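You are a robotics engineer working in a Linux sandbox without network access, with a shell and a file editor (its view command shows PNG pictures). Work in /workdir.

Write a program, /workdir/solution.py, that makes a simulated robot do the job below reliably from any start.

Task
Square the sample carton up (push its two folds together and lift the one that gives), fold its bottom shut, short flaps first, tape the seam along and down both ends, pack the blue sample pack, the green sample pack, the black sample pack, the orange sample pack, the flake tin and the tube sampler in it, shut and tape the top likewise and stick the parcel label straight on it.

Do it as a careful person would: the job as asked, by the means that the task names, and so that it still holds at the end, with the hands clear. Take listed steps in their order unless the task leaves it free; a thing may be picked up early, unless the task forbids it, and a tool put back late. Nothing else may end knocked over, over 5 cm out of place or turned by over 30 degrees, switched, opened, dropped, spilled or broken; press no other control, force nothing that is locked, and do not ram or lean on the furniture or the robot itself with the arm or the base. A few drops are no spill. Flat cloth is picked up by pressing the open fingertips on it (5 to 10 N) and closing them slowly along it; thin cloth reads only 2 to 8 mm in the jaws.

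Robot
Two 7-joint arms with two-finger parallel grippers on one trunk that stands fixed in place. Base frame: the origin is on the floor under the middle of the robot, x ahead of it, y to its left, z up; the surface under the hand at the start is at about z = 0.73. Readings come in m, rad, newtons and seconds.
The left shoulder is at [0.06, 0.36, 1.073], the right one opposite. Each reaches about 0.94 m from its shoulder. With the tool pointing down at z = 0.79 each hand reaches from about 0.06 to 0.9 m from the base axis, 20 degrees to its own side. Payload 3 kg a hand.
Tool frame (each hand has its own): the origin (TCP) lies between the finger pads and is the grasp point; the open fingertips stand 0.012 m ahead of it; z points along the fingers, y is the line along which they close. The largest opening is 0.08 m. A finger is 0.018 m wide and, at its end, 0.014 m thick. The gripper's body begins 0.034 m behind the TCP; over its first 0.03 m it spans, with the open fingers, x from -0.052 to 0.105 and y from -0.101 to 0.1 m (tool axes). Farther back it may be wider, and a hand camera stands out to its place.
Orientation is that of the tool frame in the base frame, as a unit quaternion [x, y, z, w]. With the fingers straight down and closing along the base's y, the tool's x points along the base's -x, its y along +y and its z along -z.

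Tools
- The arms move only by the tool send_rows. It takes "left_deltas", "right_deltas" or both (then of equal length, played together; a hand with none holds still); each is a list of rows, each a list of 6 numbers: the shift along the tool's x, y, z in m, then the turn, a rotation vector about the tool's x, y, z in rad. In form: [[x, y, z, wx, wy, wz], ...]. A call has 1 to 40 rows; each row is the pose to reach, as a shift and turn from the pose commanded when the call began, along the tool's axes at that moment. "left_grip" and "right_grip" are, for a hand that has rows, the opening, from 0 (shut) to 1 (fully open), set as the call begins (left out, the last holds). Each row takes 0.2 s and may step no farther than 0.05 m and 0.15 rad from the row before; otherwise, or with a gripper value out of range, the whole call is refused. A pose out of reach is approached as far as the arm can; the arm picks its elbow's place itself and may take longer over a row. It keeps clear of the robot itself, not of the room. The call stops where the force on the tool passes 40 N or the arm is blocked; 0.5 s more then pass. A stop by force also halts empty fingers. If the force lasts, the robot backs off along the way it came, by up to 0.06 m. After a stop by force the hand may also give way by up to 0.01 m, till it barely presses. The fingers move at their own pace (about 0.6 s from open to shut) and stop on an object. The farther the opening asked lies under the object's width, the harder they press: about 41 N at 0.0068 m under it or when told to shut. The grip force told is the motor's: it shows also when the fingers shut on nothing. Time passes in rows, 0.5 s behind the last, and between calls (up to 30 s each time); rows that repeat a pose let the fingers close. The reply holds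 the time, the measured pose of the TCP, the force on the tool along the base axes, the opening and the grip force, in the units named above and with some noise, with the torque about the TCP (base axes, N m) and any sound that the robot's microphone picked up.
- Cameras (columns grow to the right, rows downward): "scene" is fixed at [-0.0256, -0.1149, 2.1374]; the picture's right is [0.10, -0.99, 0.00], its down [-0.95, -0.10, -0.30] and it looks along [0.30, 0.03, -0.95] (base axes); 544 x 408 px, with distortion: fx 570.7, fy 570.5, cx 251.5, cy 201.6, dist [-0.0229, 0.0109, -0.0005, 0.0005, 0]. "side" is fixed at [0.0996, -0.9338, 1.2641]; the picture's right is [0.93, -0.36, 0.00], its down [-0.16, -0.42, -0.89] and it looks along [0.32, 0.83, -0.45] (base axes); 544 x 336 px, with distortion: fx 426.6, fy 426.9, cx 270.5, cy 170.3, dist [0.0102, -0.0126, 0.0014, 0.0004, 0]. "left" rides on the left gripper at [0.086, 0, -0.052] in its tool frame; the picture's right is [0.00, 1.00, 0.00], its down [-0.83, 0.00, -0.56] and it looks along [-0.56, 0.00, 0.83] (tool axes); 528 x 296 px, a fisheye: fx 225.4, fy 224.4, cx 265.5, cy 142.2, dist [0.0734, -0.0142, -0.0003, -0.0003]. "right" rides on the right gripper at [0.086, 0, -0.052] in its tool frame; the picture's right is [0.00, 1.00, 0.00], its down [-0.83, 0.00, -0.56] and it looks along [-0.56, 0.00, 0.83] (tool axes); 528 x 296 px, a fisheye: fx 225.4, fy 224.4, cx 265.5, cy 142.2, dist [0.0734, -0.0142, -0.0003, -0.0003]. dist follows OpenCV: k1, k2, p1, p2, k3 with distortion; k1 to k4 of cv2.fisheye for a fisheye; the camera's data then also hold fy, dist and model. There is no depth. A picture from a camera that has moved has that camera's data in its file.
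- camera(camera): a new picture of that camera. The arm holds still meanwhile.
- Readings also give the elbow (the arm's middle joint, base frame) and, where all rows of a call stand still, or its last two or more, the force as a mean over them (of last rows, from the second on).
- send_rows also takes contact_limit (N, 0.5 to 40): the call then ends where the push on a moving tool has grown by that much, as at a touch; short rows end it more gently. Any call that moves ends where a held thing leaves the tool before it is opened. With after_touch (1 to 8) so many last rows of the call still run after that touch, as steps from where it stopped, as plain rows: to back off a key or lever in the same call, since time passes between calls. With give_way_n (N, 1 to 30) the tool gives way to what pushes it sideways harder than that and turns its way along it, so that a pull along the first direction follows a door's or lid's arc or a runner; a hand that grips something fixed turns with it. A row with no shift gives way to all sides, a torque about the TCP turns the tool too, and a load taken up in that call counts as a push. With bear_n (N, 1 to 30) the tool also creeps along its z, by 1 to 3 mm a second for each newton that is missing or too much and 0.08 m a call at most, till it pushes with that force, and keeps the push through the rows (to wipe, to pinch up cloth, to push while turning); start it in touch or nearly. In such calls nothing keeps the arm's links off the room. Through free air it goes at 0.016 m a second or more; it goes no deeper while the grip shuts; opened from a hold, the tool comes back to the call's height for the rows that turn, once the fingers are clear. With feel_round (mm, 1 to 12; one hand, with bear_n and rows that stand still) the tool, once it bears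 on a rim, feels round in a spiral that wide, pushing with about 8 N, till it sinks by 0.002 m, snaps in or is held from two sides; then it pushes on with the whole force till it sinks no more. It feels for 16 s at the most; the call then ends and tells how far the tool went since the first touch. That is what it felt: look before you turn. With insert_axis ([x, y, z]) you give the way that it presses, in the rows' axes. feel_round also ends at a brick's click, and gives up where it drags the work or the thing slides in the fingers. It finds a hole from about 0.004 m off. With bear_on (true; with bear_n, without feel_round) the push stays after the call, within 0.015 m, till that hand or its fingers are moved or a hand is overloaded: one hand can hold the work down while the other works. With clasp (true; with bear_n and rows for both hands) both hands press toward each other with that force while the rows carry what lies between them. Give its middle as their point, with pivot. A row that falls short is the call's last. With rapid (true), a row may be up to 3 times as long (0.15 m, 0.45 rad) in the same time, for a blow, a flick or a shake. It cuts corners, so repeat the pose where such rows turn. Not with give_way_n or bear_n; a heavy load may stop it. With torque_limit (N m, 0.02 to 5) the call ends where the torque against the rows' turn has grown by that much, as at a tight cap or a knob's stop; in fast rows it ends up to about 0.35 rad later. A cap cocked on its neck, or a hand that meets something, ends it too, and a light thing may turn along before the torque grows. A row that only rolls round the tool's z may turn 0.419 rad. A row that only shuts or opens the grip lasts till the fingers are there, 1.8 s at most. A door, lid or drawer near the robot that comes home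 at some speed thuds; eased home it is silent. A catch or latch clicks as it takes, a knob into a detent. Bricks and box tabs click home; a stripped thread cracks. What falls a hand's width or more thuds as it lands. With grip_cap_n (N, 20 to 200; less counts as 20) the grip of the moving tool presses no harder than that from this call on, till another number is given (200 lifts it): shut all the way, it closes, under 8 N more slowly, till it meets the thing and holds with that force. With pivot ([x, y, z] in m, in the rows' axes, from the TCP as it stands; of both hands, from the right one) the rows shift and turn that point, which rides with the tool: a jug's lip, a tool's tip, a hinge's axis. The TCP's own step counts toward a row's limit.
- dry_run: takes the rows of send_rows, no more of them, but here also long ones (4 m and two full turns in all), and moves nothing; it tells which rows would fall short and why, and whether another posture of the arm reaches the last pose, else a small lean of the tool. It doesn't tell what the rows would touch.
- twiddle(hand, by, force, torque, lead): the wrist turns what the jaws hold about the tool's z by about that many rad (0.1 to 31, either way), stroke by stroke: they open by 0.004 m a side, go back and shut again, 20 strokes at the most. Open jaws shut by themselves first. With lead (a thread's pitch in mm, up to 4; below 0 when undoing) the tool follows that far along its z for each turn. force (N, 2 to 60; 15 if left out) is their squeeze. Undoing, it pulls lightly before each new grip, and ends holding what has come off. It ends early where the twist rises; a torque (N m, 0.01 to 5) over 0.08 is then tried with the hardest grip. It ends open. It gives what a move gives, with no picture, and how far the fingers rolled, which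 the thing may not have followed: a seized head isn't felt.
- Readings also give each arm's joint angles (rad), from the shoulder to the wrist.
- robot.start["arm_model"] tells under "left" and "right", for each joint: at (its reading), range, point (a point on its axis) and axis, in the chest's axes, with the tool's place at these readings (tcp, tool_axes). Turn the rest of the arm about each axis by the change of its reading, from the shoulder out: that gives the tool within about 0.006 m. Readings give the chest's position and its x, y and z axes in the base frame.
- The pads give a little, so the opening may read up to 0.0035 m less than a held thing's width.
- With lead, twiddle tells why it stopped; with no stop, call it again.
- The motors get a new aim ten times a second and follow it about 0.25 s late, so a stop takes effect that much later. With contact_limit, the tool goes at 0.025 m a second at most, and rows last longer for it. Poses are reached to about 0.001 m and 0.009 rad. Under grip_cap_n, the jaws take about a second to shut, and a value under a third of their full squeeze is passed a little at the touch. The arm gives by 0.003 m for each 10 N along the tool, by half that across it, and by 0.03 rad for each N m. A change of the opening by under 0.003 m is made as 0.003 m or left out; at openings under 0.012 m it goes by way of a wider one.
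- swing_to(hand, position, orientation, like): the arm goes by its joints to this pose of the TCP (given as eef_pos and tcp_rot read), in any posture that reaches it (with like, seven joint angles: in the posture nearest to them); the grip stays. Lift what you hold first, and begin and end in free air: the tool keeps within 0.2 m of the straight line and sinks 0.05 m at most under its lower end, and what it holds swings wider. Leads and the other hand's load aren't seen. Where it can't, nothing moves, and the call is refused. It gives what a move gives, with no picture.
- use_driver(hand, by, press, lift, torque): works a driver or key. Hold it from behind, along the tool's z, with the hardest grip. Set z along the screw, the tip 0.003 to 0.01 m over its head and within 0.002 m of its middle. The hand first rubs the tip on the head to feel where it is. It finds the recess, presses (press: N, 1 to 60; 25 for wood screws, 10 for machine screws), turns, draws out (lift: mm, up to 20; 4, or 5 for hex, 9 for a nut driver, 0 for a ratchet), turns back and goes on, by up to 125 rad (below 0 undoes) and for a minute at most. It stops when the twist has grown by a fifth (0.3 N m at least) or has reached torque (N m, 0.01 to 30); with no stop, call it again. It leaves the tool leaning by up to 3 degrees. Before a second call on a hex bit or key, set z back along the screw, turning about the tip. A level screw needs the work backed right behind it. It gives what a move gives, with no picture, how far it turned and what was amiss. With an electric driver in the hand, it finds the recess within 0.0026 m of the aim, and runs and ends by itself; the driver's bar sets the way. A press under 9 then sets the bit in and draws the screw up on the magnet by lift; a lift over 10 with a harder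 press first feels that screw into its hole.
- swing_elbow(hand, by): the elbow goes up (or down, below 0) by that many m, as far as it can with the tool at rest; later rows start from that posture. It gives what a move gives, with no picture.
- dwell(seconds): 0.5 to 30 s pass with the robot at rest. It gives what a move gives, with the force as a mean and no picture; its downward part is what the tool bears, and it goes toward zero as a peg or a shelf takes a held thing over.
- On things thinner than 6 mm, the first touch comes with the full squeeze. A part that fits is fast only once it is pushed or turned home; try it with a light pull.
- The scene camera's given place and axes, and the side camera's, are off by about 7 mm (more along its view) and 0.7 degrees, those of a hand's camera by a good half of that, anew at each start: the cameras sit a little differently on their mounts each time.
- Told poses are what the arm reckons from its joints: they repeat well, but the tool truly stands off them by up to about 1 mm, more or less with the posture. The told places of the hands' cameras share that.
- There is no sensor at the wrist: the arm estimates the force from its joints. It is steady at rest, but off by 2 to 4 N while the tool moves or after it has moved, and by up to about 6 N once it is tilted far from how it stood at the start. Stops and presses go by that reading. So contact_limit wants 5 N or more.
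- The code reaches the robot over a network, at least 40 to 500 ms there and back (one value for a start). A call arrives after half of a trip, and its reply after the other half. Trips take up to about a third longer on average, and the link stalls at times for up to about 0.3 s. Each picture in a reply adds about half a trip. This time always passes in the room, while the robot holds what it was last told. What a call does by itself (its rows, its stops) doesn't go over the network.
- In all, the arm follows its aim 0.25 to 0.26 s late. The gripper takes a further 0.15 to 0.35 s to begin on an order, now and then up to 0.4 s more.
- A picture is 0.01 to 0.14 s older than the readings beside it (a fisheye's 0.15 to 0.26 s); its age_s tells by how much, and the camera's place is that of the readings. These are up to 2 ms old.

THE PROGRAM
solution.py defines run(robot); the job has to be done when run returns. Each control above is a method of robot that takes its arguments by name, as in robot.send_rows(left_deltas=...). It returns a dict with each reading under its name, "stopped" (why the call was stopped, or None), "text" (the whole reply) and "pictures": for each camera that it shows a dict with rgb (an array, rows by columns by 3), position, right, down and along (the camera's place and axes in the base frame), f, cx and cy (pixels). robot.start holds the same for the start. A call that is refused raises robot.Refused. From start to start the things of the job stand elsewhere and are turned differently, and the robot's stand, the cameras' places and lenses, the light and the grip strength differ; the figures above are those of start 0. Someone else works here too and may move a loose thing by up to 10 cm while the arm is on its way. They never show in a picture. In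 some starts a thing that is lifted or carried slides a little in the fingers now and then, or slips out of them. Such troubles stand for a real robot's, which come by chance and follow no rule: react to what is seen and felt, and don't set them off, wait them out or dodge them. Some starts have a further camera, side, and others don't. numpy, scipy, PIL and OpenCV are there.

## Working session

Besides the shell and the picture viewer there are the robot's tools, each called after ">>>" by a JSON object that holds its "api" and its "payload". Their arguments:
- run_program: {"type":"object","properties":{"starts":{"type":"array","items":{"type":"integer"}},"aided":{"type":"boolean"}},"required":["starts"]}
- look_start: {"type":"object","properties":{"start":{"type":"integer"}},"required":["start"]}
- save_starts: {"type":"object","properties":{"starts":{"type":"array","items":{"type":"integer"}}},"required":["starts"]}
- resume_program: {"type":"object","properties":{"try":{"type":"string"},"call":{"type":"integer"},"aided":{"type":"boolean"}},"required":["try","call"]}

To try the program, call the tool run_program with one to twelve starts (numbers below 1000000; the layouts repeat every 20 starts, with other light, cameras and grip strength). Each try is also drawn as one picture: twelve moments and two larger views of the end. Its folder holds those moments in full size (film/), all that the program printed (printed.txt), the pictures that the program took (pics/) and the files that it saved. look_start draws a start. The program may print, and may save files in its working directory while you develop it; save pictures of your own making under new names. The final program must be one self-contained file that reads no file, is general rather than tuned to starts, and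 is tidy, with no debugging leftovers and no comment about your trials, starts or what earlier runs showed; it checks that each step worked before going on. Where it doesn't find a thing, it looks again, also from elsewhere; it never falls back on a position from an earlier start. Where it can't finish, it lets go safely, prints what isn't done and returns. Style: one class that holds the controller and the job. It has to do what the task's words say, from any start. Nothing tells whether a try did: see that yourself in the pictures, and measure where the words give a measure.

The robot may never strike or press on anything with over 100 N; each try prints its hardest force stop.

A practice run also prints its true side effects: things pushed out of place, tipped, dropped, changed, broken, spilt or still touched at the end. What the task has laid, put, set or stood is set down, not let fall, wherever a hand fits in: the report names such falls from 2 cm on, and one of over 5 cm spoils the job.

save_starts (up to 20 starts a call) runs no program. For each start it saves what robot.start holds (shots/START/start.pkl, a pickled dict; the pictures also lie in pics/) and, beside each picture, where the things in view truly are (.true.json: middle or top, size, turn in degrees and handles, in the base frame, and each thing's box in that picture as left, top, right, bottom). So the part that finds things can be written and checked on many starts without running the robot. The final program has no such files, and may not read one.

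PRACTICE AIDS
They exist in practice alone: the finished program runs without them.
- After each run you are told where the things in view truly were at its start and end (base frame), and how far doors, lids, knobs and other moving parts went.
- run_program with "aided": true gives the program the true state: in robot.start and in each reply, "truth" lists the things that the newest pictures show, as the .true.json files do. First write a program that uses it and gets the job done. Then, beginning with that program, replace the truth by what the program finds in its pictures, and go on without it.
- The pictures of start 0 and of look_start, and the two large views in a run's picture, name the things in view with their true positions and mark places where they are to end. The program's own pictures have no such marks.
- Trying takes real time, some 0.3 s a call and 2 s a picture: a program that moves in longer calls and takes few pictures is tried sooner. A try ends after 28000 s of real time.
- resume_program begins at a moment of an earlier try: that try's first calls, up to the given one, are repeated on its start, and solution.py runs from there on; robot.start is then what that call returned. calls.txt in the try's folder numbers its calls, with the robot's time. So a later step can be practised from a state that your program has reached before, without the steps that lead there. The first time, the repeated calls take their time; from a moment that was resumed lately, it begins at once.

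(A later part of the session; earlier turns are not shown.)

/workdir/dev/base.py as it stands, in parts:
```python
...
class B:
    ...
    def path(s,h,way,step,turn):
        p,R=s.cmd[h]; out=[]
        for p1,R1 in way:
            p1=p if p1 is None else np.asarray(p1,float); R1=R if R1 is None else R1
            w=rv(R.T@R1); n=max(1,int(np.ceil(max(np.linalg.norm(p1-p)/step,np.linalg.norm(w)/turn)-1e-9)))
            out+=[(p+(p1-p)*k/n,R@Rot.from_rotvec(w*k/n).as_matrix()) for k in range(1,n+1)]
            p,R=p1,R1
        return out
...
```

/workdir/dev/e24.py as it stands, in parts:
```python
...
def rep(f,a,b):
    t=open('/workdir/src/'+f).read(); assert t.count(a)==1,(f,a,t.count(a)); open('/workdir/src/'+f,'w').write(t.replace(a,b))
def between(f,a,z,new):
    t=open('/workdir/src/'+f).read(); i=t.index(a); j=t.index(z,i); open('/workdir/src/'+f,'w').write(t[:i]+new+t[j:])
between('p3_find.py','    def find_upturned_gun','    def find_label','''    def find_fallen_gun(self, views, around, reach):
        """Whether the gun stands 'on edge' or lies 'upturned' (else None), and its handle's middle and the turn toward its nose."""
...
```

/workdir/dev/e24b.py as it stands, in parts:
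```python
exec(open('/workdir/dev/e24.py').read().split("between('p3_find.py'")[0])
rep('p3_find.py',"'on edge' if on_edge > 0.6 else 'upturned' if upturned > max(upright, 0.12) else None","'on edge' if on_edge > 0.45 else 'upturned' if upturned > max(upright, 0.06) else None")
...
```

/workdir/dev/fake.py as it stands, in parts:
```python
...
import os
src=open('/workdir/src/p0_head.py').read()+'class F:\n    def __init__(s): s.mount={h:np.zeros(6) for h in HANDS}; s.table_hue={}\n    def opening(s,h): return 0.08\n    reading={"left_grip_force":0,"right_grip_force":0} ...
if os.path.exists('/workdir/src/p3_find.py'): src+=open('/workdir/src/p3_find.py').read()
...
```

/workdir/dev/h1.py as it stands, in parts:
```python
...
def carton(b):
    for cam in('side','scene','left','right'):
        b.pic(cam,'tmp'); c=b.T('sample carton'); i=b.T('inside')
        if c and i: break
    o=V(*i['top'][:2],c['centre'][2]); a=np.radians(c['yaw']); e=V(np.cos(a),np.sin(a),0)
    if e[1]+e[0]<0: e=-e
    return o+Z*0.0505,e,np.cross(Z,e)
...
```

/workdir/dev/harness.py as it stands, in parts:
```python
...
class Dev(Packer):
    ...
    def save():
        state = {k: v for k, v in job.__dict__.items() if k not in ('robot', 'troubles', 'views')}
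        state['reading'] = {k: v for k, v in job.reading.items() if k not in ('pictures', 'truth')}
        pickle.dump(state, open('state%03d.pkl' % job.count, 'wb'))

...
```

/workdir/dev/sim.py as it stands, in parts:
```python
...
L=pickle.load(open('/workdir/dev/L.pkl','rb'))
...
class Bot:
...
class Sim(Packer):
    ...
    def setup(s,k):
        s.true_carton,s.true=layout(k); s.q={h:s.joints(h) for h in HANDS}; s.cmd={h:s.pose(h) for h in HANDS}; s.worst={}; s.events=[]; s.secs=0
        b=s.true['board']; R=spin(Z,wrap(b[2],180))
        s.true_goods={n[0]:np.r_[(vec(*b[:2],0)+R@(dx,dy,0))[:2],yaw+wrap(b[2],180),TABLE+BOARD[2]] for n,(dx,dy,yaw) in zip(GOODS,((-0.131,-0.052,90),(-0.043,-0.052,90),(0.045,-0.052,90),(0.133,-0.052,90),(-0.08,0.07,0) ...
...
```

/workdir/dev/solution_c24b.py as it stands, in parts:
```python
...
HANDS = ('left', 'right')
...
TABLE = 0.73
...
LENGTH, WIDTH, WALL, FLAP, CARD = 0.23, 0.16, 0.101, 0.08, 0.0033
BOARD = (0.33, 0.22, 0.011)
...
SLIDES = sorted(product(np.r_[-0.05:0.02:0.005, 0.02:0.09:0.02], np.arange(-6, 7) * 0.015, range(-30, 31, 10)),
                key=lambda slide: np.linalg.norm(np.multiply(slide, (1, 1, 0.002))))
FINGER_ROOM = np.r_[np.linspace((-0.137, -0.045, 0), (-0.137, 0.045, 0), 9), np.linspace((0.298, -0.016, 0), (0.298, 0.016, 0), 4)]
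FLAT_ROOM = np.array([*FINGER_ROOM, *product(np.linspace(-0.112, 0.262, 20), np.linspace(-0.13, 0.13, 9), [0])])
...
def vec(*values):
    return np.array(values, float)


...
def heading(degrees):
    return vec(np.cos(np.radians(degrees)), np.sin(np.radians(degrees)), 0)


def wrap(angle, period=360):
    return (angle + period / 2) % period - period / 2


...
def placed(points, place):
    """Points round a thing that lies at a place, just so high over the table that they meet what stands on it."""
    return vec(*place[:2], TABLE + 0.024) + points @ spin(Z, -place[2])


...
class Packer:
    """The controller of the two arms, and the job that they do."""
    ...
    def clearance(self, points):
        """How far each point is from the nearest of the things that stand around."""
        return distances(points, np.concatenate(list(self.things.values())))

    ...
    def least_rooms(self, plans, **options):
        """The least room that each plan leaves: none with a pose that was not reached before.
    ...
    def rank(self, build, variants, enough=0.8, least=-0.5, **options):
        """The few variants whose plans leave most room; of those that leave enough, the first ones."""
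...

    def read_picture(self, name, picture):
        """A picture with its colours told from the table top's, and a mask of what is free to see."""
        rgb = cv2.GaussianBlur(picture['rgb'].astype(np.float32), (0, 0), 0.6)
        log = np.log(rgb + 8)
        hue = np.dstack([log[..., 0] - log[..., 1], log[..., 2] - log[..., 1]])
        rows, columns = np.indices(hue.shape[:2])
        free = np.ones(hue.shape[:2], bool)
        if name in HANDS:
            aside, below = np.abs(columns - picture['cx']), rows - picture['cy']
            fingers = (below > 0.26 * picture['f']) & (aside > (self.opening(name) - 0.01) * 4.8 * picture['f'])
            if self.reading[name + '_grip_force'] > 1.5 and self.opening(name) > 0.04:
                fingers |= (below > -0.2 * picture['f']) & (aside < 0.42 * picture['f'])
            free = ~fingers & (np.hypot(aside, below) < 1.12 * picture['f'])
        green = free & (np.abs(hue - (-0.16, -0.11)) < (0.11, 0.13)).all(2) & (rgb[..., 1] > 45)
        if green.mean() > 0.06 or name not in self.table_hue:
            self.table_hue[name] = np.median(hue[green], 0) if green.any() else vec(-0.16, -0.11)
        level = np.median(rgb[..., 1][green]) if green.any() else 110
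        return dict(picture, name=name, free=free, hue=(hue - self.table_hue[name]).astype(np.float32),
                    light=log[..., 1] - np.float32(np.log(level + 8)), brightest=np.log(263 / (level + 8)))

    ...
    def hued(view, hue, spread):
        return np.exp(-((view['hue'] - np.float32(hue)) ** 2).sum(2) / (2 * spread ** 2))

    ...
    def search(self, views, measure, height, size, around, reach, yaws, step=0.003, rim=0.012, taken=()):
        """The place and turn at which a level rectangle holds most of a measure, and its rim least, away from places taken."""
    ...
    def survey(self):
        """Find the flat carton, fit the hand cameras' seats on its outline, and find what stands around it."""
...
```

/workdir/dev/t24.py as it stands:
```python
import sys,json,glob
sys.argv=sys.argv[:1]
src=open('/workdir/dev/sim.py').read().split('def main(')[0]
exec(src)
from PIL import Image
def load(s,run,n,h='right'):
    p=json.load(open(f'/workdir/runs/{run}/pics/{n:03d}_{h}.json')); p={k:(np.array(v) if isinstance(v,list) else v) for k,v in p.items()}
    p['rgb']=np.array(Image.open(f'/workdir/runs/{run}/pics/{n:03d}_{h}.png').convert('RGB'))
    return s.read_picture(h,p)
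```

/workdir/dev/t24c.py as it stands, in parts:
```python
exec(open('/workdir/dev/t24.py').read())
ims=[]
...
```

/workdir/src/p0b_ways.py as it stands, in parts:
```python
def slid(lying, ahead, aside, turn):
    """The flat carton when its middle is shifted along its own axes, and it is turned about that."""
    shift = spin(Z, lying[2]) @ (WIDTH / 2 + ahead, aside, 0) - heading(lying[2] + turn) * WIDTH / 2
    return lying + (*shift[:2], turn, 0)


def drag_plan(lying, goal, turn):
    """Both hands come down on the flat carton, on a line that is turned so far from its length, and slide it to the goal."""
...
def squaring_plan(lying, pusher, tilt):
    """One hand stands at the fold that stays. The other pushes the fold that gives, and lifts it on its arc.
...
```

View /workdir/v/out.png

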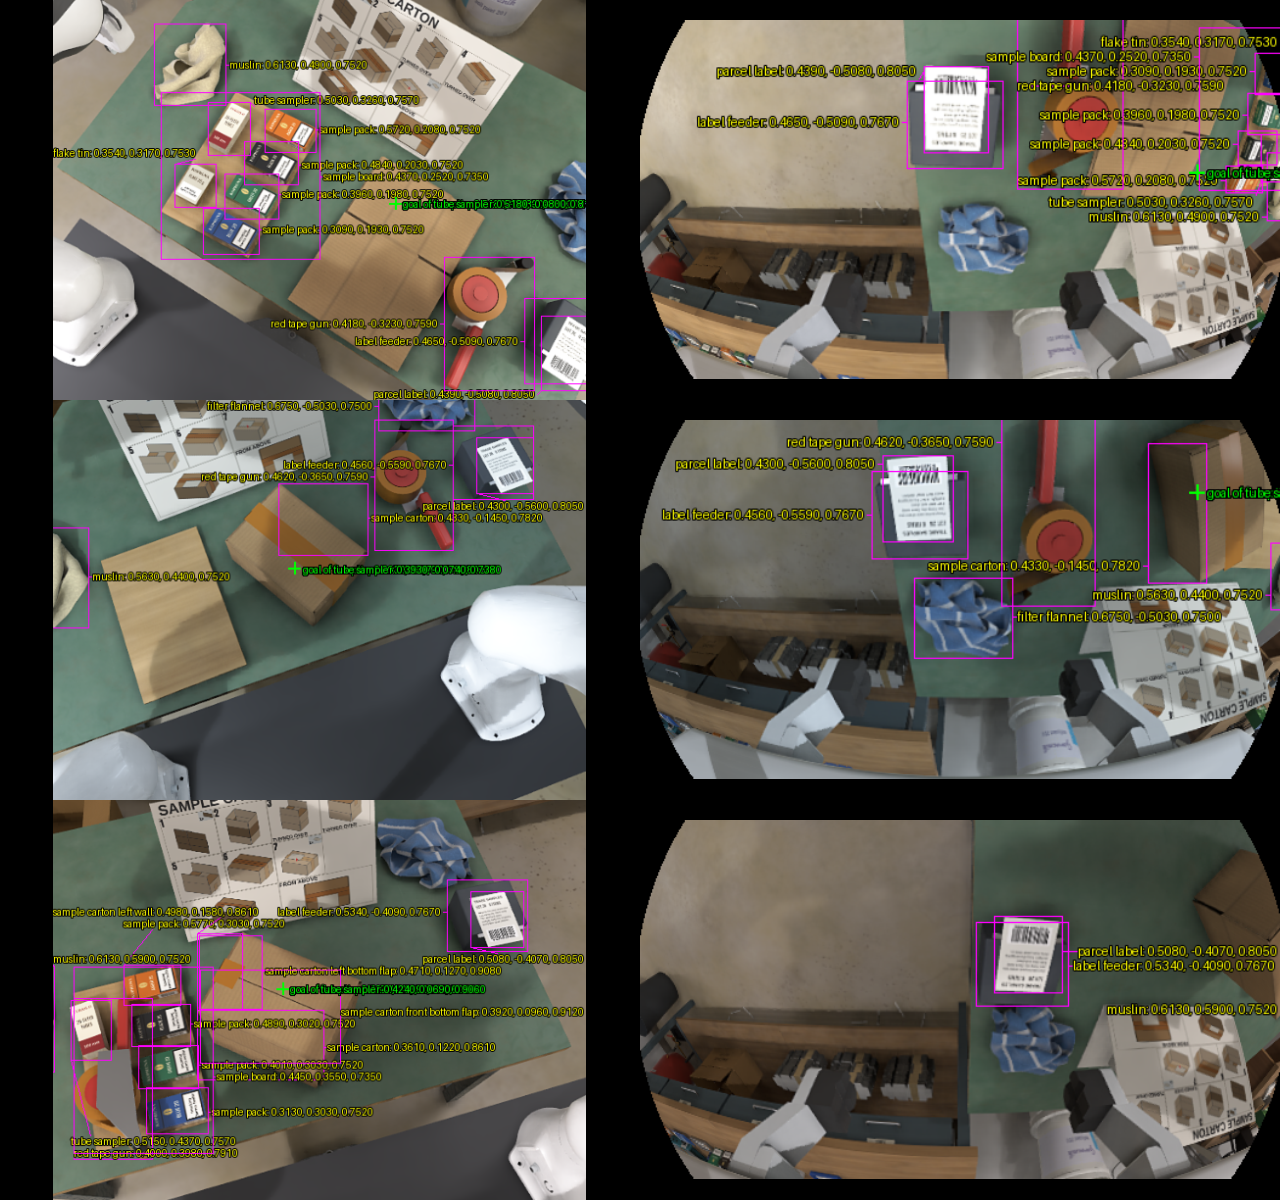

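View /workdir/v/end0.png

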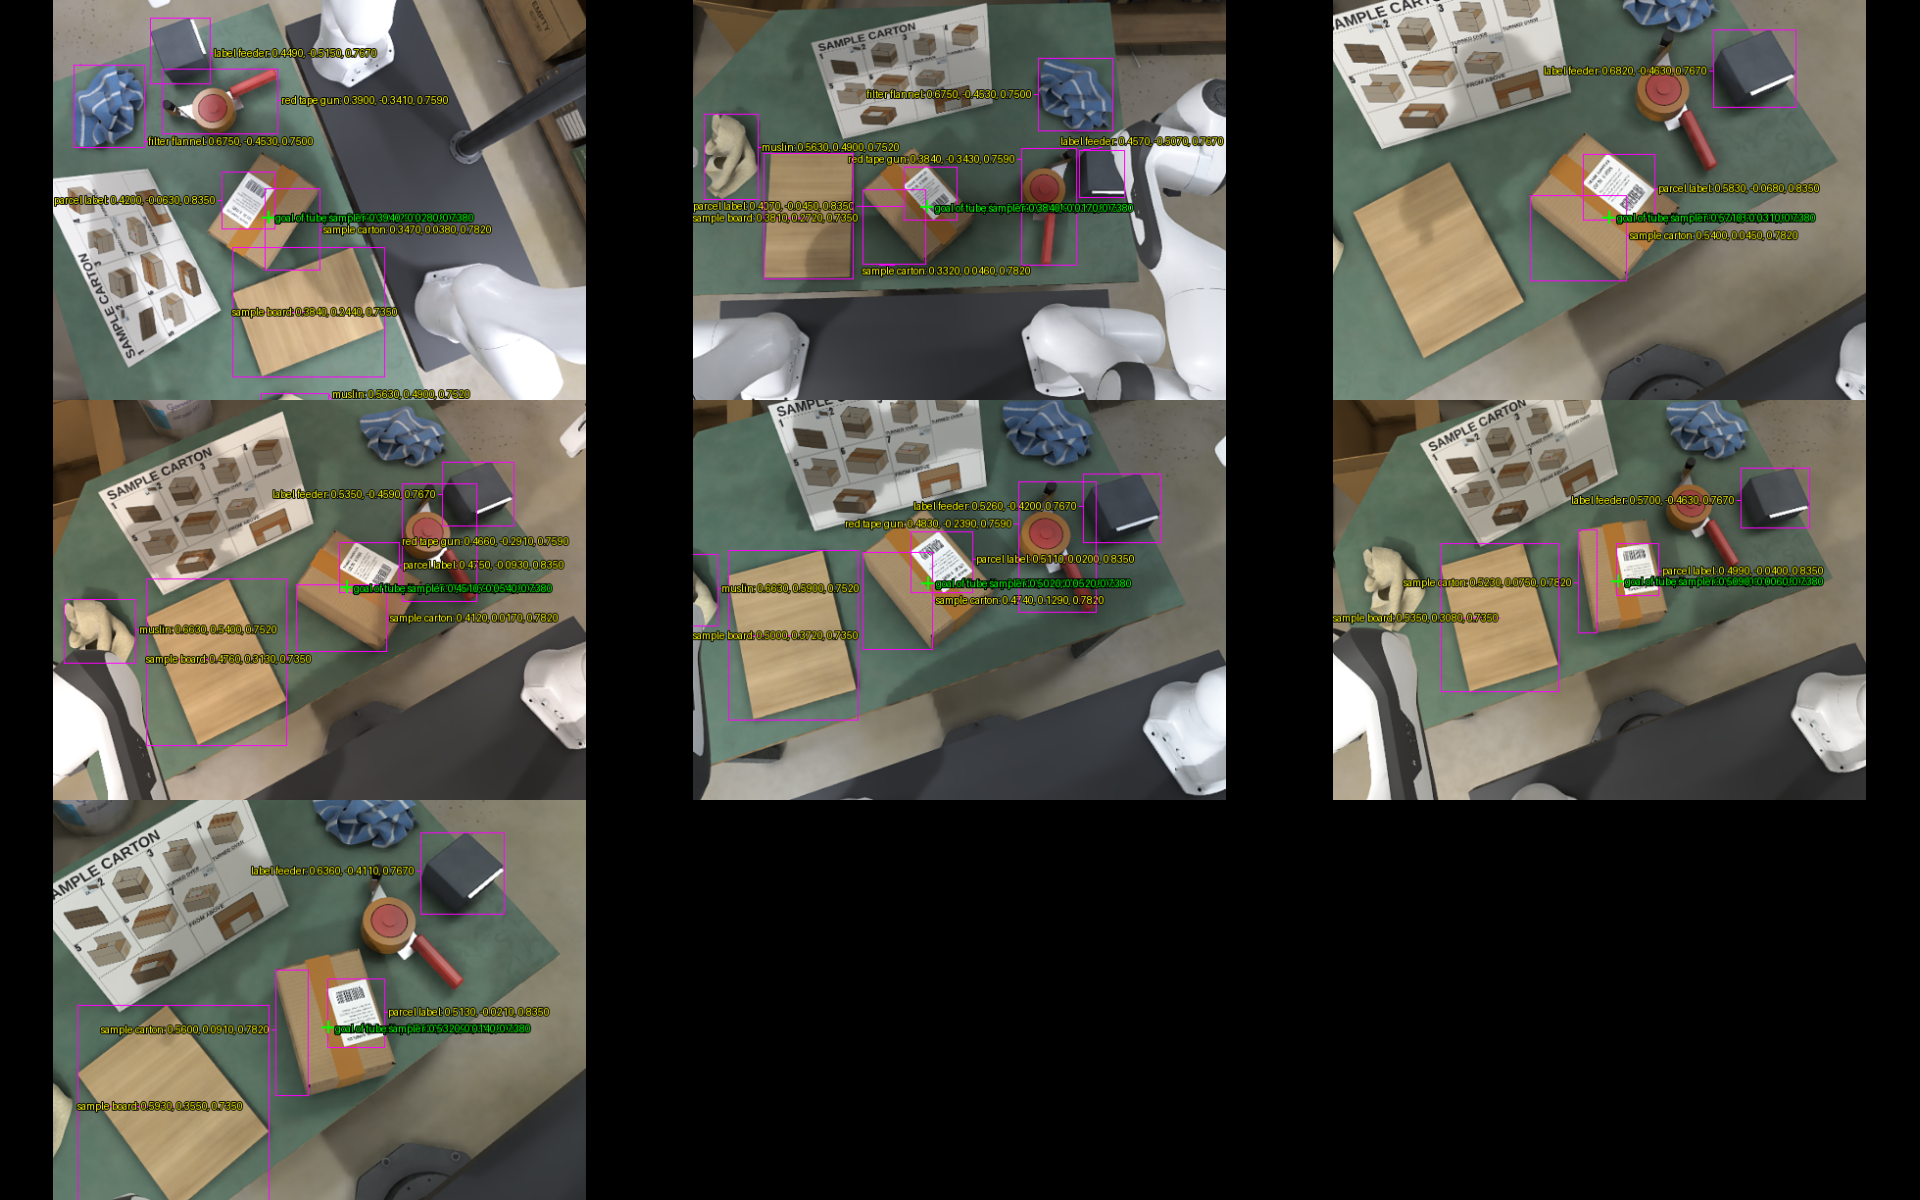

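```bash
cd /workdir; cat > dev/t24e.py <<'E'
exec(open('/workdir/dev/t24.py').read())
class R(Sim):
    for n in 'find_flat_carton fit seek find_board find_leaflet find_gun find_label values_at'.split(): vars()[n]=getattr(Packer,n)
    ns=iter((2,3,6,7,9,10))
    def picture(s,h): return load(s,'092_start224',next(s.ns),h)
s=R(Bot(4)); s.setup(4); s.survey(); print(s.carton,s.places)
pickle.dump((s.carton,s.places),open('/workdir/dev/s224.pkl','wb'))
gap=lambda l,p: s.clearance(placed(p,l)).min()
places=[slid(np.r_[s.carton[:3],2],*sl) for sl in SLIDES]; g=np.array([gap(p,FLAT_ROOM) for p in places]); print(gap(s.carton,FINGER_ROOM),len(g),(g>0.003).sum(),np.sort(g)[-5:])
T=s.things
for n in T:
    s.things={n:T[n]}; print(n,gap(s.carton,FINGER_ROOM),gap(s.carton,FLAT_ROOM),gap(places[g.argmax()],FLAT_ROOM))
s.things=T
ok=[p for p,x in zip(places,g) if x>0.003]
s.note=lambda *a: print(*a)
try:
    r=s.rank(lambda *v:{h:w[:1]+w[2:-3:4]+w[-3:] for h,w in squaring_plan(*v).items()},product(ok,HANDS[::-1],(12,-12)),0.5,-9)
    for goal in [x[0] for x in r]: print(goal,s.least_rooms([drag_plan(s.carton,goal,a) for a in range(0,360,45)]))
except Exception as e: print(repr(e))
E
timeout 45 python3 dev/t24e.py; grep -n -A3 "^SLIDES\|^FLAT_ROOM\|^FINGER_ROOM" src/p0*.py | cut -c1-170; grep -n -A16 "^def drag_plan" src/p0b_ways.py
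```

```text
[  0.518  -0.127 177.948   2.   ] {'board': array([ 0.347,  0.118, 90.059]), 'gun': array([ 0.454, -0.314,  1.981]), 'label': array([ 0.437, -0.509, -3.034]), 'leaflet': array([ 0.684,  0.063, -1.58 ]), 'gun stand': array([ 0.454, -0.289,  1.981])}
0.023999999999999952 1729 0 [0. 0. 0. 0. 0.]
table 0.023999999999999952 0.023999999999999952 0.023999999999999952
stand 0.04431614670282952 0.04431614670282952 0.04431614670282952
board 0.05670865076265986 0.0 0.0
feeder 0.30253110236876257 0.19351579888958875 0.19351579888958875
leaflet 0.032128878453602044 0.032128878453602044 0.032128878453602044
gun 0.16449767255166203 0.002300096040201531 0.002300096040201531
IndexError('index 0 is out of bounds for axis 0 with size 0')
src/p0_head.py:51:SLIDES = sorted(product(np.r_[-0.05:0.02:0.005, 0.02:0.09:0.02], np.arange(-6, 7) * 0.015, range(-30, 31, 10)),
src/p0_head.py-52-                key=lambda slide: np.linalg.norm(np.multiply(slide, (1, 1, 0.002))))
src/p0_head.py:53:FINGER_ROOM = np.r_[np.linspace((-0.137, -0.045, 0), (-0.137, 0.045, 0), 9), np.linspace((0.298, -0.016, 0), (0.298, 0.016, 0), 4)]
src/p0_head.py:54:FLAT_ROOM = np.array([*FINGER_ROOM, *product(np.linspace(-0.112, 0.262, 20), np.linspace(-0.13, 0.13, 9), [0])])
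src/p0_head.py-55-
src/p0_head.py-56-# Round the standing carton: its walls, and the tips of its spread flaps.
src/p0_head.py-57-FOOTPRINT = np.array([*product(np.linspace(-0.118, 0.118, 9), np.linspace(-0.083, 0.083, 7), [0])])
7:def drag_plan(lying, goal, turn):
8-    """Both hands come down on the flat carton, on a line that is turned so far from its length, and slide it to the goal."""
9-    def hands(place, *heights):
10-        top = vec(*place[:2], TABLE + 0.012) + heading(place[2]) * WIDTH / 2
11-        return astride(top, heading(place[2] + turn), [(0.1, height, 5) for height in heights])
12-
13-    return joined(hands(lying, 0.1 + WIDTH * np.sin(np.radians(lying[CORNER])), 0.008),
14-                  *(hands(place, 0.008) for place in np.linspace(lying, goal, 4)[1:]), hands(goal, 0.06))
15-
16-
17-def squaring_plan(lying, pusher, tilt):
18-    """One hand stands at the fold that stays. The other pushes the fold that gives, and lifts it on its arc.
19-
20-    Both lean a little at first, to push on the layers of card that make the carton open. Later the steep wall
21-    rolls on the body of the hand that stands, which rises with it and moves the carton on. In the last two poses
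22-    that hand takes over on the upper wall, leaning away from the other arm.
23-    """
```

```bash
cd /workdir; sed -n '/    def find_board/,/    def find_goods/p' src/p3_find.py; grep -n "^BOARD" src/p0_head.py; sed -n '/    def seek/,/    @staticmethod/p' src/p3_find.py; grep -n "find_board" src/*.py; python3 -c "
from PIL import Image
o=Image.new('RGB',(1056,296))
for i,n in enumerate(('002','006')): o.paste(Image.open(f'/workdir/runs/092_start224/pics/{n}_left.png'),(528*i,0))
o.save('/workdir/v/out.png')"
```

```text
    def find_board(self, views, around):
        def covered(view):
            return 1 - self.hued(view, (0, 0), 0.1)

        guess = self.search(views, covered, TABLE + BOARD[2], BOARD, around, 0.15, range(0, 180, 3), 0.005, 0.015)[1]
        return self.fit(views, covered, flat_blocks(TABLE, BOARD), guess, (0.005, 0.005, 3), (5, 3, 2))[0]

    def find_goods(self, views, item, around, reach, foot=None):
24:BOARD = (0.33, 0.22, 0.011)
    def seek(self, views, measure, shape, start, reach, turns, step=0.01):
        """Shift and turn shape(x, y, yaw, ...) to where a measure is highest within its outline and lowest without."""
        span = np.arange(-reach, reach + 1e-6, step)
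        shifts = np.array([(x, y, 0) for x in span for y in span if np.hypot(x, y) <= reach + 1e-6])
        scores = np.zeros((len(turns), len(shifts)))
        for view, (row, turn) in product(views, enumerate(turns)):
            blocks = shape(*start[:2], start[2] + turn, *start[3:])
            owners, places, _, out = self.outline_points(view, blocks, None, 0.025)
            if len(owners):
                pixels = self.project(view, self.block_points(blocks, owners, places) + shifts[:, None])
                for gap in (-6, -2.5, 2.5, 6):
                    free = self.sample(view['free'], pixels + out * gap) * self.sample(view['free'], pixels - out * gap)
                    scores[row] -= np.sign(gap) * (free * self.sample(measure(view), pixels + out * gap)).mean(1)
        row, column = np.unravel_index(scores.argmax(), scores.shape)
        return start + np.r_[shifts[column, :2], turns[row], np.zeros(len(start) - 3)]

    # ------------------------------------------------------------------ finding things

    @staticmethod
src/p3_find.py:64:    def find_board(self, views, around):
src/p4_job.py:19:            self.places = {'board': self.find_board(above[:1] + views[:1], middle + Y * 0.3),
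```

View /workdir/v/out.png

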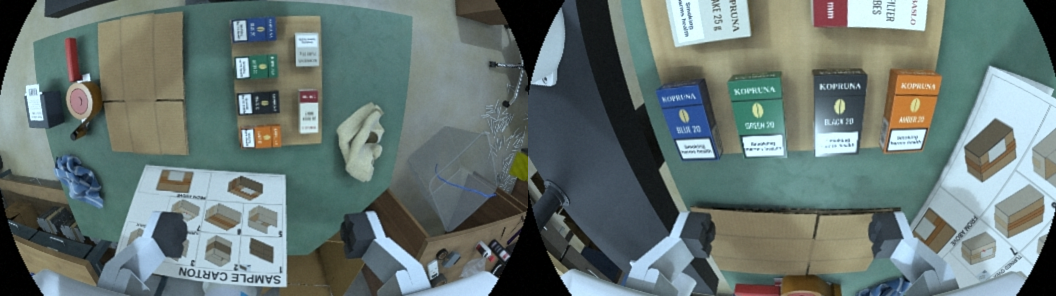

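```bash
cd /workdir; cat > dev/t24f.py <<'E'
exec(open('/workdir/dev/t24.py').read())
import multiprocessing as mp
def A(d):
    run=os.path.basename(d); k=int(run[-3:])%20; s=Packer(Bot(k))
    ns=sorted(int(f[:3]) for f in os.listdir(d+'/pics') if f.endswith('_left.png'))[1:3]
    views=[load(s,run,n,'left') for n in ns]; c=L[k]['carton']; around=vec(*c[:2],TABLE)+heading(c[2])*WIDTH/2+Y*0.3
    cov=lambda v: 1-s.hued(v,(0,0),0.1); out=[]
    for yaws in (range(0,180,3),range(-24,25,3)):
        sc,g=s.search(views,cov,TABLE+BOARD[2],BOARD,around,0.15,yaws,0.005,0.015); e=g-L[k]['places']['board']; e[2]=wrap(e[2],180); out.append((round(float(sc),2),e))
    return f'{run} {out}'
with mp.Pool(2) as p: print(*p.map(A,sorted(glob.glob('/workdir/runs/09[12]_start*')),1),sep='\n')
E
timeout 50 python3 dev/t24f.py; grep -n "\['board'\]" src/*.py | cut -c1-170
```

```text
091_start201 [(0.64, array([ 0.005, -0.009,  0.105])), (0.64, array([ 0.005, -0.009,  0.105]))]
091_start202 [(0.68, array([-0.   , -0.002,  0.706])), (0.68, array([-0.   , -0.002,  0.706]))]
091_start203 [(0.82, array([-0.001, -0.005,  0.   ])), (0.82, array([-0.001, -0.005,  0.   ]))]
091_start206 [(0.64, array([ 0.001, -0.005,  0.   ])), (0.64, array([ 0.001, -0.005,  0.   ]))]
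091_start207 [(0.63, array([-0.   ,  0.006, -0.027])), (0.63, array([-0.   ,  0.006, -0.027]))]
091_start210 [(0.75, array([ 0.002, -0.   , -0.326])), (0.75, array([ 0.002, -0.   , -0.326]))]
091_start211 [(0.64, array([-0.004,  0.008, -0.982])), (0.64, array([-0.004,  0.008, -0.982]))]
091_start213 [(0.64, array([ 0.001, -0.004,  2.   ])), (0.64, array([ 0.001, -0.004,  2.   ]))]
091_start214 [(0.67, array([-0.006,  0.006,  0.992])), (0.67, array([-0.006,  0.006,  0.992]))]
091_start215 [(0.66, array([ 0.   , -0.001,  2.   ])), (0.66, array([ 0.   , -0.001,  2.   ]))]
091_start217 [(0.72, array([ 0.002, -0.006,  0.848])), (0.72, array([ 0.002, -0.006,  0.848]))]
091_start219 [(0.71, array([-0.   ,  0.009, -1.655])), (0.71, array([-0.   ,  0.009, -1.655]))]
092_start220 [(0.62, array([-0.004,  0.002,  1.   ])), (0.62, array([-0.004,  0.002,  1.   ]))]
092_start224 [(0.26, array([-0.088, -0.133, 87.088])), (0.2, array([-0.033, -0.217,  3.088]))]
092_start225 [(0.72, array([ 0.002,  0.001, -1.472])), (0.72, array([ 0.002,  0.001, -1.472]))]
092_start227 [(0.62, array([ 0.005,  0.011, -0.027])), (0.62, array([ 0.005,  0.011, -0.027]))]
092_start228 [(0.74, array([-0.008, -0.004,  1.019])), (0.74, array([-0.008, -0.004,  1.019]))]
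092_start229 [(0.77, array([-0.007,  0.   , -1.38 ])), (0.77, array([-0.007,  0.   , -1.38 ]))]
092_start232 [(0.65, array([-0.002,  0.002,  1.   ])), (0.65, array([-0.002,  0.002,  1.   ]))]
092_start233 [(0.68, array([-0.009, -0.004,  2.   ])), (0.68, array([-0.009, -0.004,  2.   ]))]
092_start236 [(0.76, array([ 0.001, -0.001,  0.138])), (0.76, array([ 0.001, -0.001,  0.138]))]
092_start238 [(0.69, array([-0.007,  0.006,  1.   ])), (0.69, array([-0.007,  0.006,  1.   ]))]
src/p3_find.py:86:                               for outline, middle in ((BOARD, self.places['board']), ((LENGTH, WIDTH, WALL), self.carton)))
src/p4_job.py:23:                self.places['leaflet'] = self.find_leaflet(above, vec(self.places['board'][0] + 0.225, middle[1] + 0.05))
src/p4_job.py:32:        self.things.update(board=flat_blocks(TABLE, (*BOARD[:2], 0.04))(*self.places['board']),
src/p4_job.py:56:        board, gun = self.places['board'], self.places['gun']
src/p4_job.py:78:        return self.places['board'][1] - 0.165 - placed(WINGS, place)[:, 1].max()
src/p4_job.py:311:        self.things['board'] = flat_blocks(TABLE, BOARD)(*self.places['board'])
src/p4c_pack.py:7:            around, distance = self.places['board'] - Y * 0.07 * attempt, 0.33 + 0.02 * attempt
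src/p4c_pack.py:24:        return distances(points, np.array([*blocks, level_block(*self.places['board'], TABLE, BOARD)])).min(1)
```

```bash
cd /workdir; cat > dev/t24g.py <<'E'
exec(open('/workdir/dev/t24.py').read())
s=Packer(Bot(4)); print({k:v for k,v in s.table_hue.items()}); ims=[]
for n in (2,6):
    v=load(s,'092_start224',n,'left'); print(s.table_hue['left']); ims.append(((1-s.hued(v,(0,0),0.1))*255).astype(np.uint8))
    for px in ((210,60),(210,130),(360,60),(330,180),(300,185),(600-528,200),(450,40)): print(px,v['rgb'][px[1],px[0]],(v['hue'][px[1],px[0]]+s.table_hue['left']).round(2))
Image.fromarray(np.hstack(ims)).save('/workdir/v/out.png')
for d in sorted(glob.glob('/workdir/runs/09[12]_start*')):
    n=sorted(int(f[:3]) for f in os.listdir(d+'/pics') if f.endswith('_left.png'))[1]; s.table_hue={}; load(s,os.path.basename(d),n,'left'); a=s.table_hue['left']
    n=sorted(int(f[:3]) for f in os.listdir(d+'/pics') if f.endswith('_right.png'))[1]; load(s,os.path.basename(d),n,'right'); print(d[-3:],a.round(2),s.table_hue['right'].round(2),end='; ')
E
timeout 30 python3 dev/t24g.py
```

```text
{}
[-0.091 -0.03 ]
(210, 60) [ 84 122 117] [-0.34 -0.04]
(210, 130) [ 81 117 112] [-0.34 -0.04]
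(360, 60) [ 86 119 117] [-0.3  -0.01]
(330, 180) [ 76 112 107] [-0.35 -0.05]
(300, 185) [67 99 93] [-0.35 -0.06]
(72, 200) [ 76 112 110] [-0.36 -0.01]
(450, 40) [132 145 138] [-0.09 -0.04]
[-0.113 -0.014]
(210, 60) [140 139 114] [ 0.01 -0.19]
(210, 130) [ 73 126 110] [-0.49 -0.13]
(360, 60) [159 157 125] [ 0.01 -0.21]
(330, 180) [ 87 122 118] [-0.31 -0.03]
(300, 185) [105 144 140] [-0.29 -0.02]
(72, 200) [68 83 96] [-0.17  0.13]
(450, 40) [ 86 129 120] [-0.38 -0.07]
201 [-0.16 -0.17] [-0.16 -0.14]; 202 [-0.14 -0.13] [-0.18 -0.12]; 203 [-0.14 -0.16] [-0.15 -0.15]; 206 [-0.16 -0.11] [-0.18 -0.12]; 207 [-0.14 -0.18] [-0.16 -0.17]; 210 [-0.15 -0.2 ] [-0.12 -0.23]; 211 [-0.17 -0.13] [-0.2  -0.13]; 213 [-0.22 -0.08] [-0.24 -0.05]; 214 [-0.19 -0.12] [-0.19 -0.13]; 215 [-0.12 -0.15] [-0.16 -0.12]; 217 [-0.17 -0.15] [-0.16 -0.21]; 219 [-0.14 -0.16] [-0.16 -0.16]; 220 [-0.19 -0.08] [-0.22 -0.06]; 224 [-0.09 -0.03] [-0.16 -0.15]; 225 [-0.22 -0.09] [-0.23 -0.09]; 227 [-0.17 -0.12] [-0.15 -0.15]; 228 [-0.17 -0.12] [-0.2  -0.13]; 229 [-0.17 -0.16] [-0.17 -0.13]; 232 [-0.1  -0.17] [-0.12 -0.17]; 233 [-0.2  -0.13] [-0.22 -0.1 ]; 236 [-0.17 -0.18] [-0.14 -0.17]; 238 [-0.2  -0.14] [-0.22 -0.13]; 
```

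View /workdir/v/out.png

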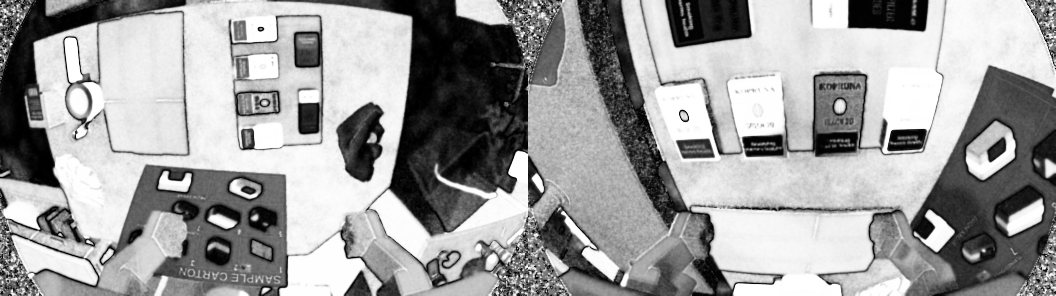

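```bash
cd /workdir; cp -r src dev/src_c24b; grep -n "table_hue" src/*.py | cut -c1-200; cat > dev/e24c.py <<'E'
exec(open('/workdir/dev/e24.py').read().split("between('p3_find.py'")[0])
rep('p2_see.py','''        green = free & (np.abs(hue - (-0.16, -0.11)) < (0.11, 0.13)).all(2) & (rgb[..., 1] > 45)
''','''        lit = free & (rgb[..., 1] > 45)
        if name not in self.sought_hue:
            self.sought_hue[name] = self.table_green(hue[lit])
        green = lit & (np.abs(hue - self.sought_hue[name]) < (0.11, 0.13)).all(2)
''')
rep('p2_see.py',"if green.any() else vec(-0.16, -0.11)","if green.any() else self.sought_hue[name]")
rep('p2_see.py','''    def read_picture(''','''    @staticmethod
    def table_green(hues):
        """The hue near which a camera shows the table top: the usual one, unless it has a strong warm or cold cast."""
        usual, greens = vec(-0.16, -0.11), hues[(np.abs(hues.sum(1) + 0.33) < 0.11) & (np.abs(hues @ (1, -1) + 0.08) < 0.32)]
        seen = np.median(greens, 0) if len(greens) > 0.1 * len(hues) else usual
        return usual if (np.abs(seen - usual) < (0.1, 0.125)).all() else seen

    def read_picture(''')
import re
t=open('/workdir/src/p1_move.py').read(); m=re.search(r'^.*table_hue.*\n',t,re.M)
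open('/workdir/src/p1_move.py','w').write(t[:m.end()]+'        self.sought_hue = {}\n'+t[m.end():])
E
python3 dev/e24c.py && sed -n 8,28p src/p1_move.py && python3 dev/build.py && cat > dev/t24h.py <<'E'
exec(open('/workdir/dev/t24.py').read())
old,new={},{}; exec(open('/workdir/dev/solution_c24b.py').read(),old); exec(open('/workdir/solution.py').read(),new)
for d in sorted(glob.glob('/workdir/runs/09[12]_start*')):
    r=os.path.basename(d); a,b=old['Packer'](Bot(0)),new['Packer'](Bot(0)); same=[]
    for f in [f for f in sorted(os.listdir(d+'/pics')) if f.endswith('.png') and f[:3]!='000'][:6]:
        x,y=(load(s,r,int(f[:3]),f[4:-4]) for s in (a,b)); same.append(np.array_equal(x['hue'],y['hue']) and np.array_equal(x['light'],y['light']))
    print(r[-3:],all(same),'' if all(same) else (b.sought_hue,b.table_hue),end='; ')
E
(timeout 40 python3 dev/t24h.py > v/h.txt 2>&1 &) ; sed -i '/^gap=/,$d' dev/t24e.py; echo 's.square_up(); print("squared",s.events,s.worst)' >> dev/t24e.py; sed -i 's/    def picture(s,h): return load(s,.092_start224.,next(s.ns),h)/    def picture(s,h): return load(s,"092_start224",next(s.ns),h)/; s/^pickle.dump.*/s.__class__=Sim/' dev/t24e.py; timeout 45 python3 dev/t24e.py 2>&1 | cut -c1-600; sleep 3; cat v/h.txt; echo
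```

```text
src/p1_move.py:19:        self.table_hue = {}
src/p2_see.py:17:        if green.mean() > 0.06 or name not in self.table_hue:
src/p2_see.py:18:            self.table_hue[name] = np.median(hue[green], 0) if green.any() else vec(-0.16, -0.11)
src/p2_see.py:20:        return dict(picture, name=name, free=free, hue=(hue - self.table_hue[name]).astype(np.float32),
    def __init__(self, robot):
        self.robot = robot
        self.troubles = (RuntimeError, ValueError, robot.Refused)
        self.reading = dict(robot.start)
        self.aim = {hand: self.pose(hand) for hand in HANDS}
        chest, axes = np.array(robot.start['chest position']), np.array(robot.start['chest axes'])
        self.arms = {hand: dict(at=np.array(model['at']), range=np.array(model['range']),
                                point=chest + model['point'] @ axes, axis=unit(model['axis'] @ axes),
                                tcp=chest + model['tcp'] @ axes, tool=(model['tool_axes'] @ axes).T)
                     for hand, model in robot.start['arm_model'].items() if hand in HANDS}
        self.mount = {hand: np.zeros(6) for hand in HANDS}
        self.table_hue = {}
        self.sought_hue = {}
        self.things = {'table': level_block(0.6, 0, 0, TABLE - 0.1, (2, 3, 0.1))[None],
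                       'stand': level_block(0, 0, 0, TABLE, (0.35, 1, 0.025))[None]}
        self.places, self.goods, self.held = {}, {}, {}
        self.carton = self.former = self.views = self.wrist_roll = self.way_back = None
        self.seat, self.untaped, self.strength, self.sounds = SEAT, set(LEGS), 0, ''
        self.alarmed = self.gun_out = False
        self.stowed, self.barred, self.leeway = Counter(), [], 0.004

[  0.518  -0.127 178.086   2.   ] {'board': array([0.439, 0.252, 3.465]), 'gun': array([ 0.454, -0.313,  2.147]), 'label': array([ 0.437, -0.509, -2.929]), 'leaflet': array([ 0.683,  0.063, -1.837]), 'gun stand': array([ 0.454, -0.288,  2.147])}
squared [] {'arms': (np.float64(-0.0007273848267756872), 'a1-h16', 'square_up<<module>'), 'joint': (np.float64(0.004975419329892095), 'r4', 'square_up<<module>'), 'thing': (np.float64(0.006337459682100567), 'lh13-leaflet', 'square_up<<module>')}
201 True ; 202 True ; 203 True ; 206 True ; 207 True ; 210 False ({'left': array([-0.16, -0.11]), 'right': array([-0.13 , -0.245], dtype=float32)}, {'left': array([-0.157, -0.205], dtype=float32), 'right': array([-0.138, -0.252], dtype=float32)}); 211 True ; 213 False ({'left': array([-0.16, -0.11]), 'right': array([-0.271, -0.059], dtype=float32)}, {'left': array([-0.225, -0.084], dtype=float32), 'right': array([-0.28 , -0.065], dtype=float32)}); 214 True ; 215 True ; 217 True ; 219 True ; 220 True ; 224 False ({'left': array([-0.325, -0.041], dtype=float32), 'right': array([-0.16, -0.11])}, {'left': array([-0.34 , -0.047], dtype=float32), 'right': array([-0.169, -0.165], dtype=float32)}); 225 True ; 227 True ; 228 True ; 229 True ; 232 True ; 233 True ; 236 True ; 238 True ; 
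```

```bash
cd /workdir; sed -i 's/< (0.1, 0.125)).all() else seen/< (0.13, 0.15)).all() else seen/' src/p2_see.py; python3 - <<'E'
t=open('/workdir/src/p1_move.py').read().replace("        self.table_hue = {}\n        self.sought_hue = {}\n","        self.table_hue, self.sought_hue = {}, {}\n"); open('/workdir/src/p1_move.py','w').write(t)
E
python3 dev/build.py && python3 -m py_compile solution.py && awk 'length>140' solution.py; diff dev/solution_c24b.py solution.py; (timeout 40 python3 dev/t24h.py > v/h.txt 2>&1 &) ; timeout 45 python3 dev/t24e.py 2>&1 | cut -c1-300; sleep 4; cat v/h.txt; echo; grep -n "open(\|pickle\|self.note\|truth" solution.py; tail -3 solution.py
```

```text
638c638
<         self.table_hue = {}
---
>         self.table_hue, self.sought_hue = {}, {}
924a925,931
>     @staticmethod
>     def table_green(hues):
>         """The hue near which a camera shows the table top: the usual one, unless it has a strong warm or cold cast."""
>         usual, greens = vec(-0.16, -0.11), hues[(np.abs(hues.sum(1) + 0.33) < 0.11) & (np.abs(hues @ (1, -1) + 0.08) < 0.32)]
>         seen = np.median(greens, 0) if len(greens) > 0.1 * len(hues) else usual
>         return usual if (np.abs(seen - usual) < (0.13, 0.15)).all() else seen
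> 
938c945,948
<         green = free & (np.abs(hue - (-0.16, -0.11)) < (0.11, 0.13)).all(2) & (rgb[..., 1] > 45)
---
>         lit = free & (rgb[..., 1] > 45)
>         if name not in self.sought_hue:
>             self.sought_hue[name] = self.table_green(hue[lit])
>         green = lit & (np.abs(hue - self.sought_hue[name]) < (0.11, 0.13)).all(2)
940c950
<             self.table_hue[name] = np.median(hue[green], 0) if green.any() else vec(-0.16, -0.11)
---
>             self.table_hue[name] = np.median(hue[green], 0) if green.any() else self.sought_hue[name]
[  0.518  -0.127 178.086   2.   ] {'board': array([0.439, 0.252, 3.465]), 'gun': array([ 0.454, -0.313,  2.147]), 'label': array([ 0.437, -0.509, -2.929]), 'leaflet': array([ 0.683,  0.063, -1.837]), 'gun stand': array([ 0.454, -0.288,  2.147])}
squared [] {'arms': (np.float64(-0.0007273848267756872), 'a1-h16', 'square_up<<module>'), 'joint': (np.float64(0.004975419329892095), 'r4', 'square_up<<module>'), 'thing': (np.float64(0.006337459682100567), 'lh13-leaflet', 'square_up<<module>')}
201 True ; 202 True ; 203 True ; 206 True ; 207 True ; 210 True ; 211 True ; 213 True ; 214 True ; 215 True ; 217 True ; 219 True ; 220 True ; 224 False ({'left': array([-0.325, -0.041], dtype=float32), 'right': array([-0.16, -0.11])}, {'left': array([-0.34 , -0.047], dtype=float32), 'right': array([-0.169, -0.165], dtype=float32)}); 225 True ; 227 True ; 228 True ; 229 True ; 232 True ; 233 True ; 236 True ; 238 True ; 

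def run(robot):
    Packer(robot).run()
```

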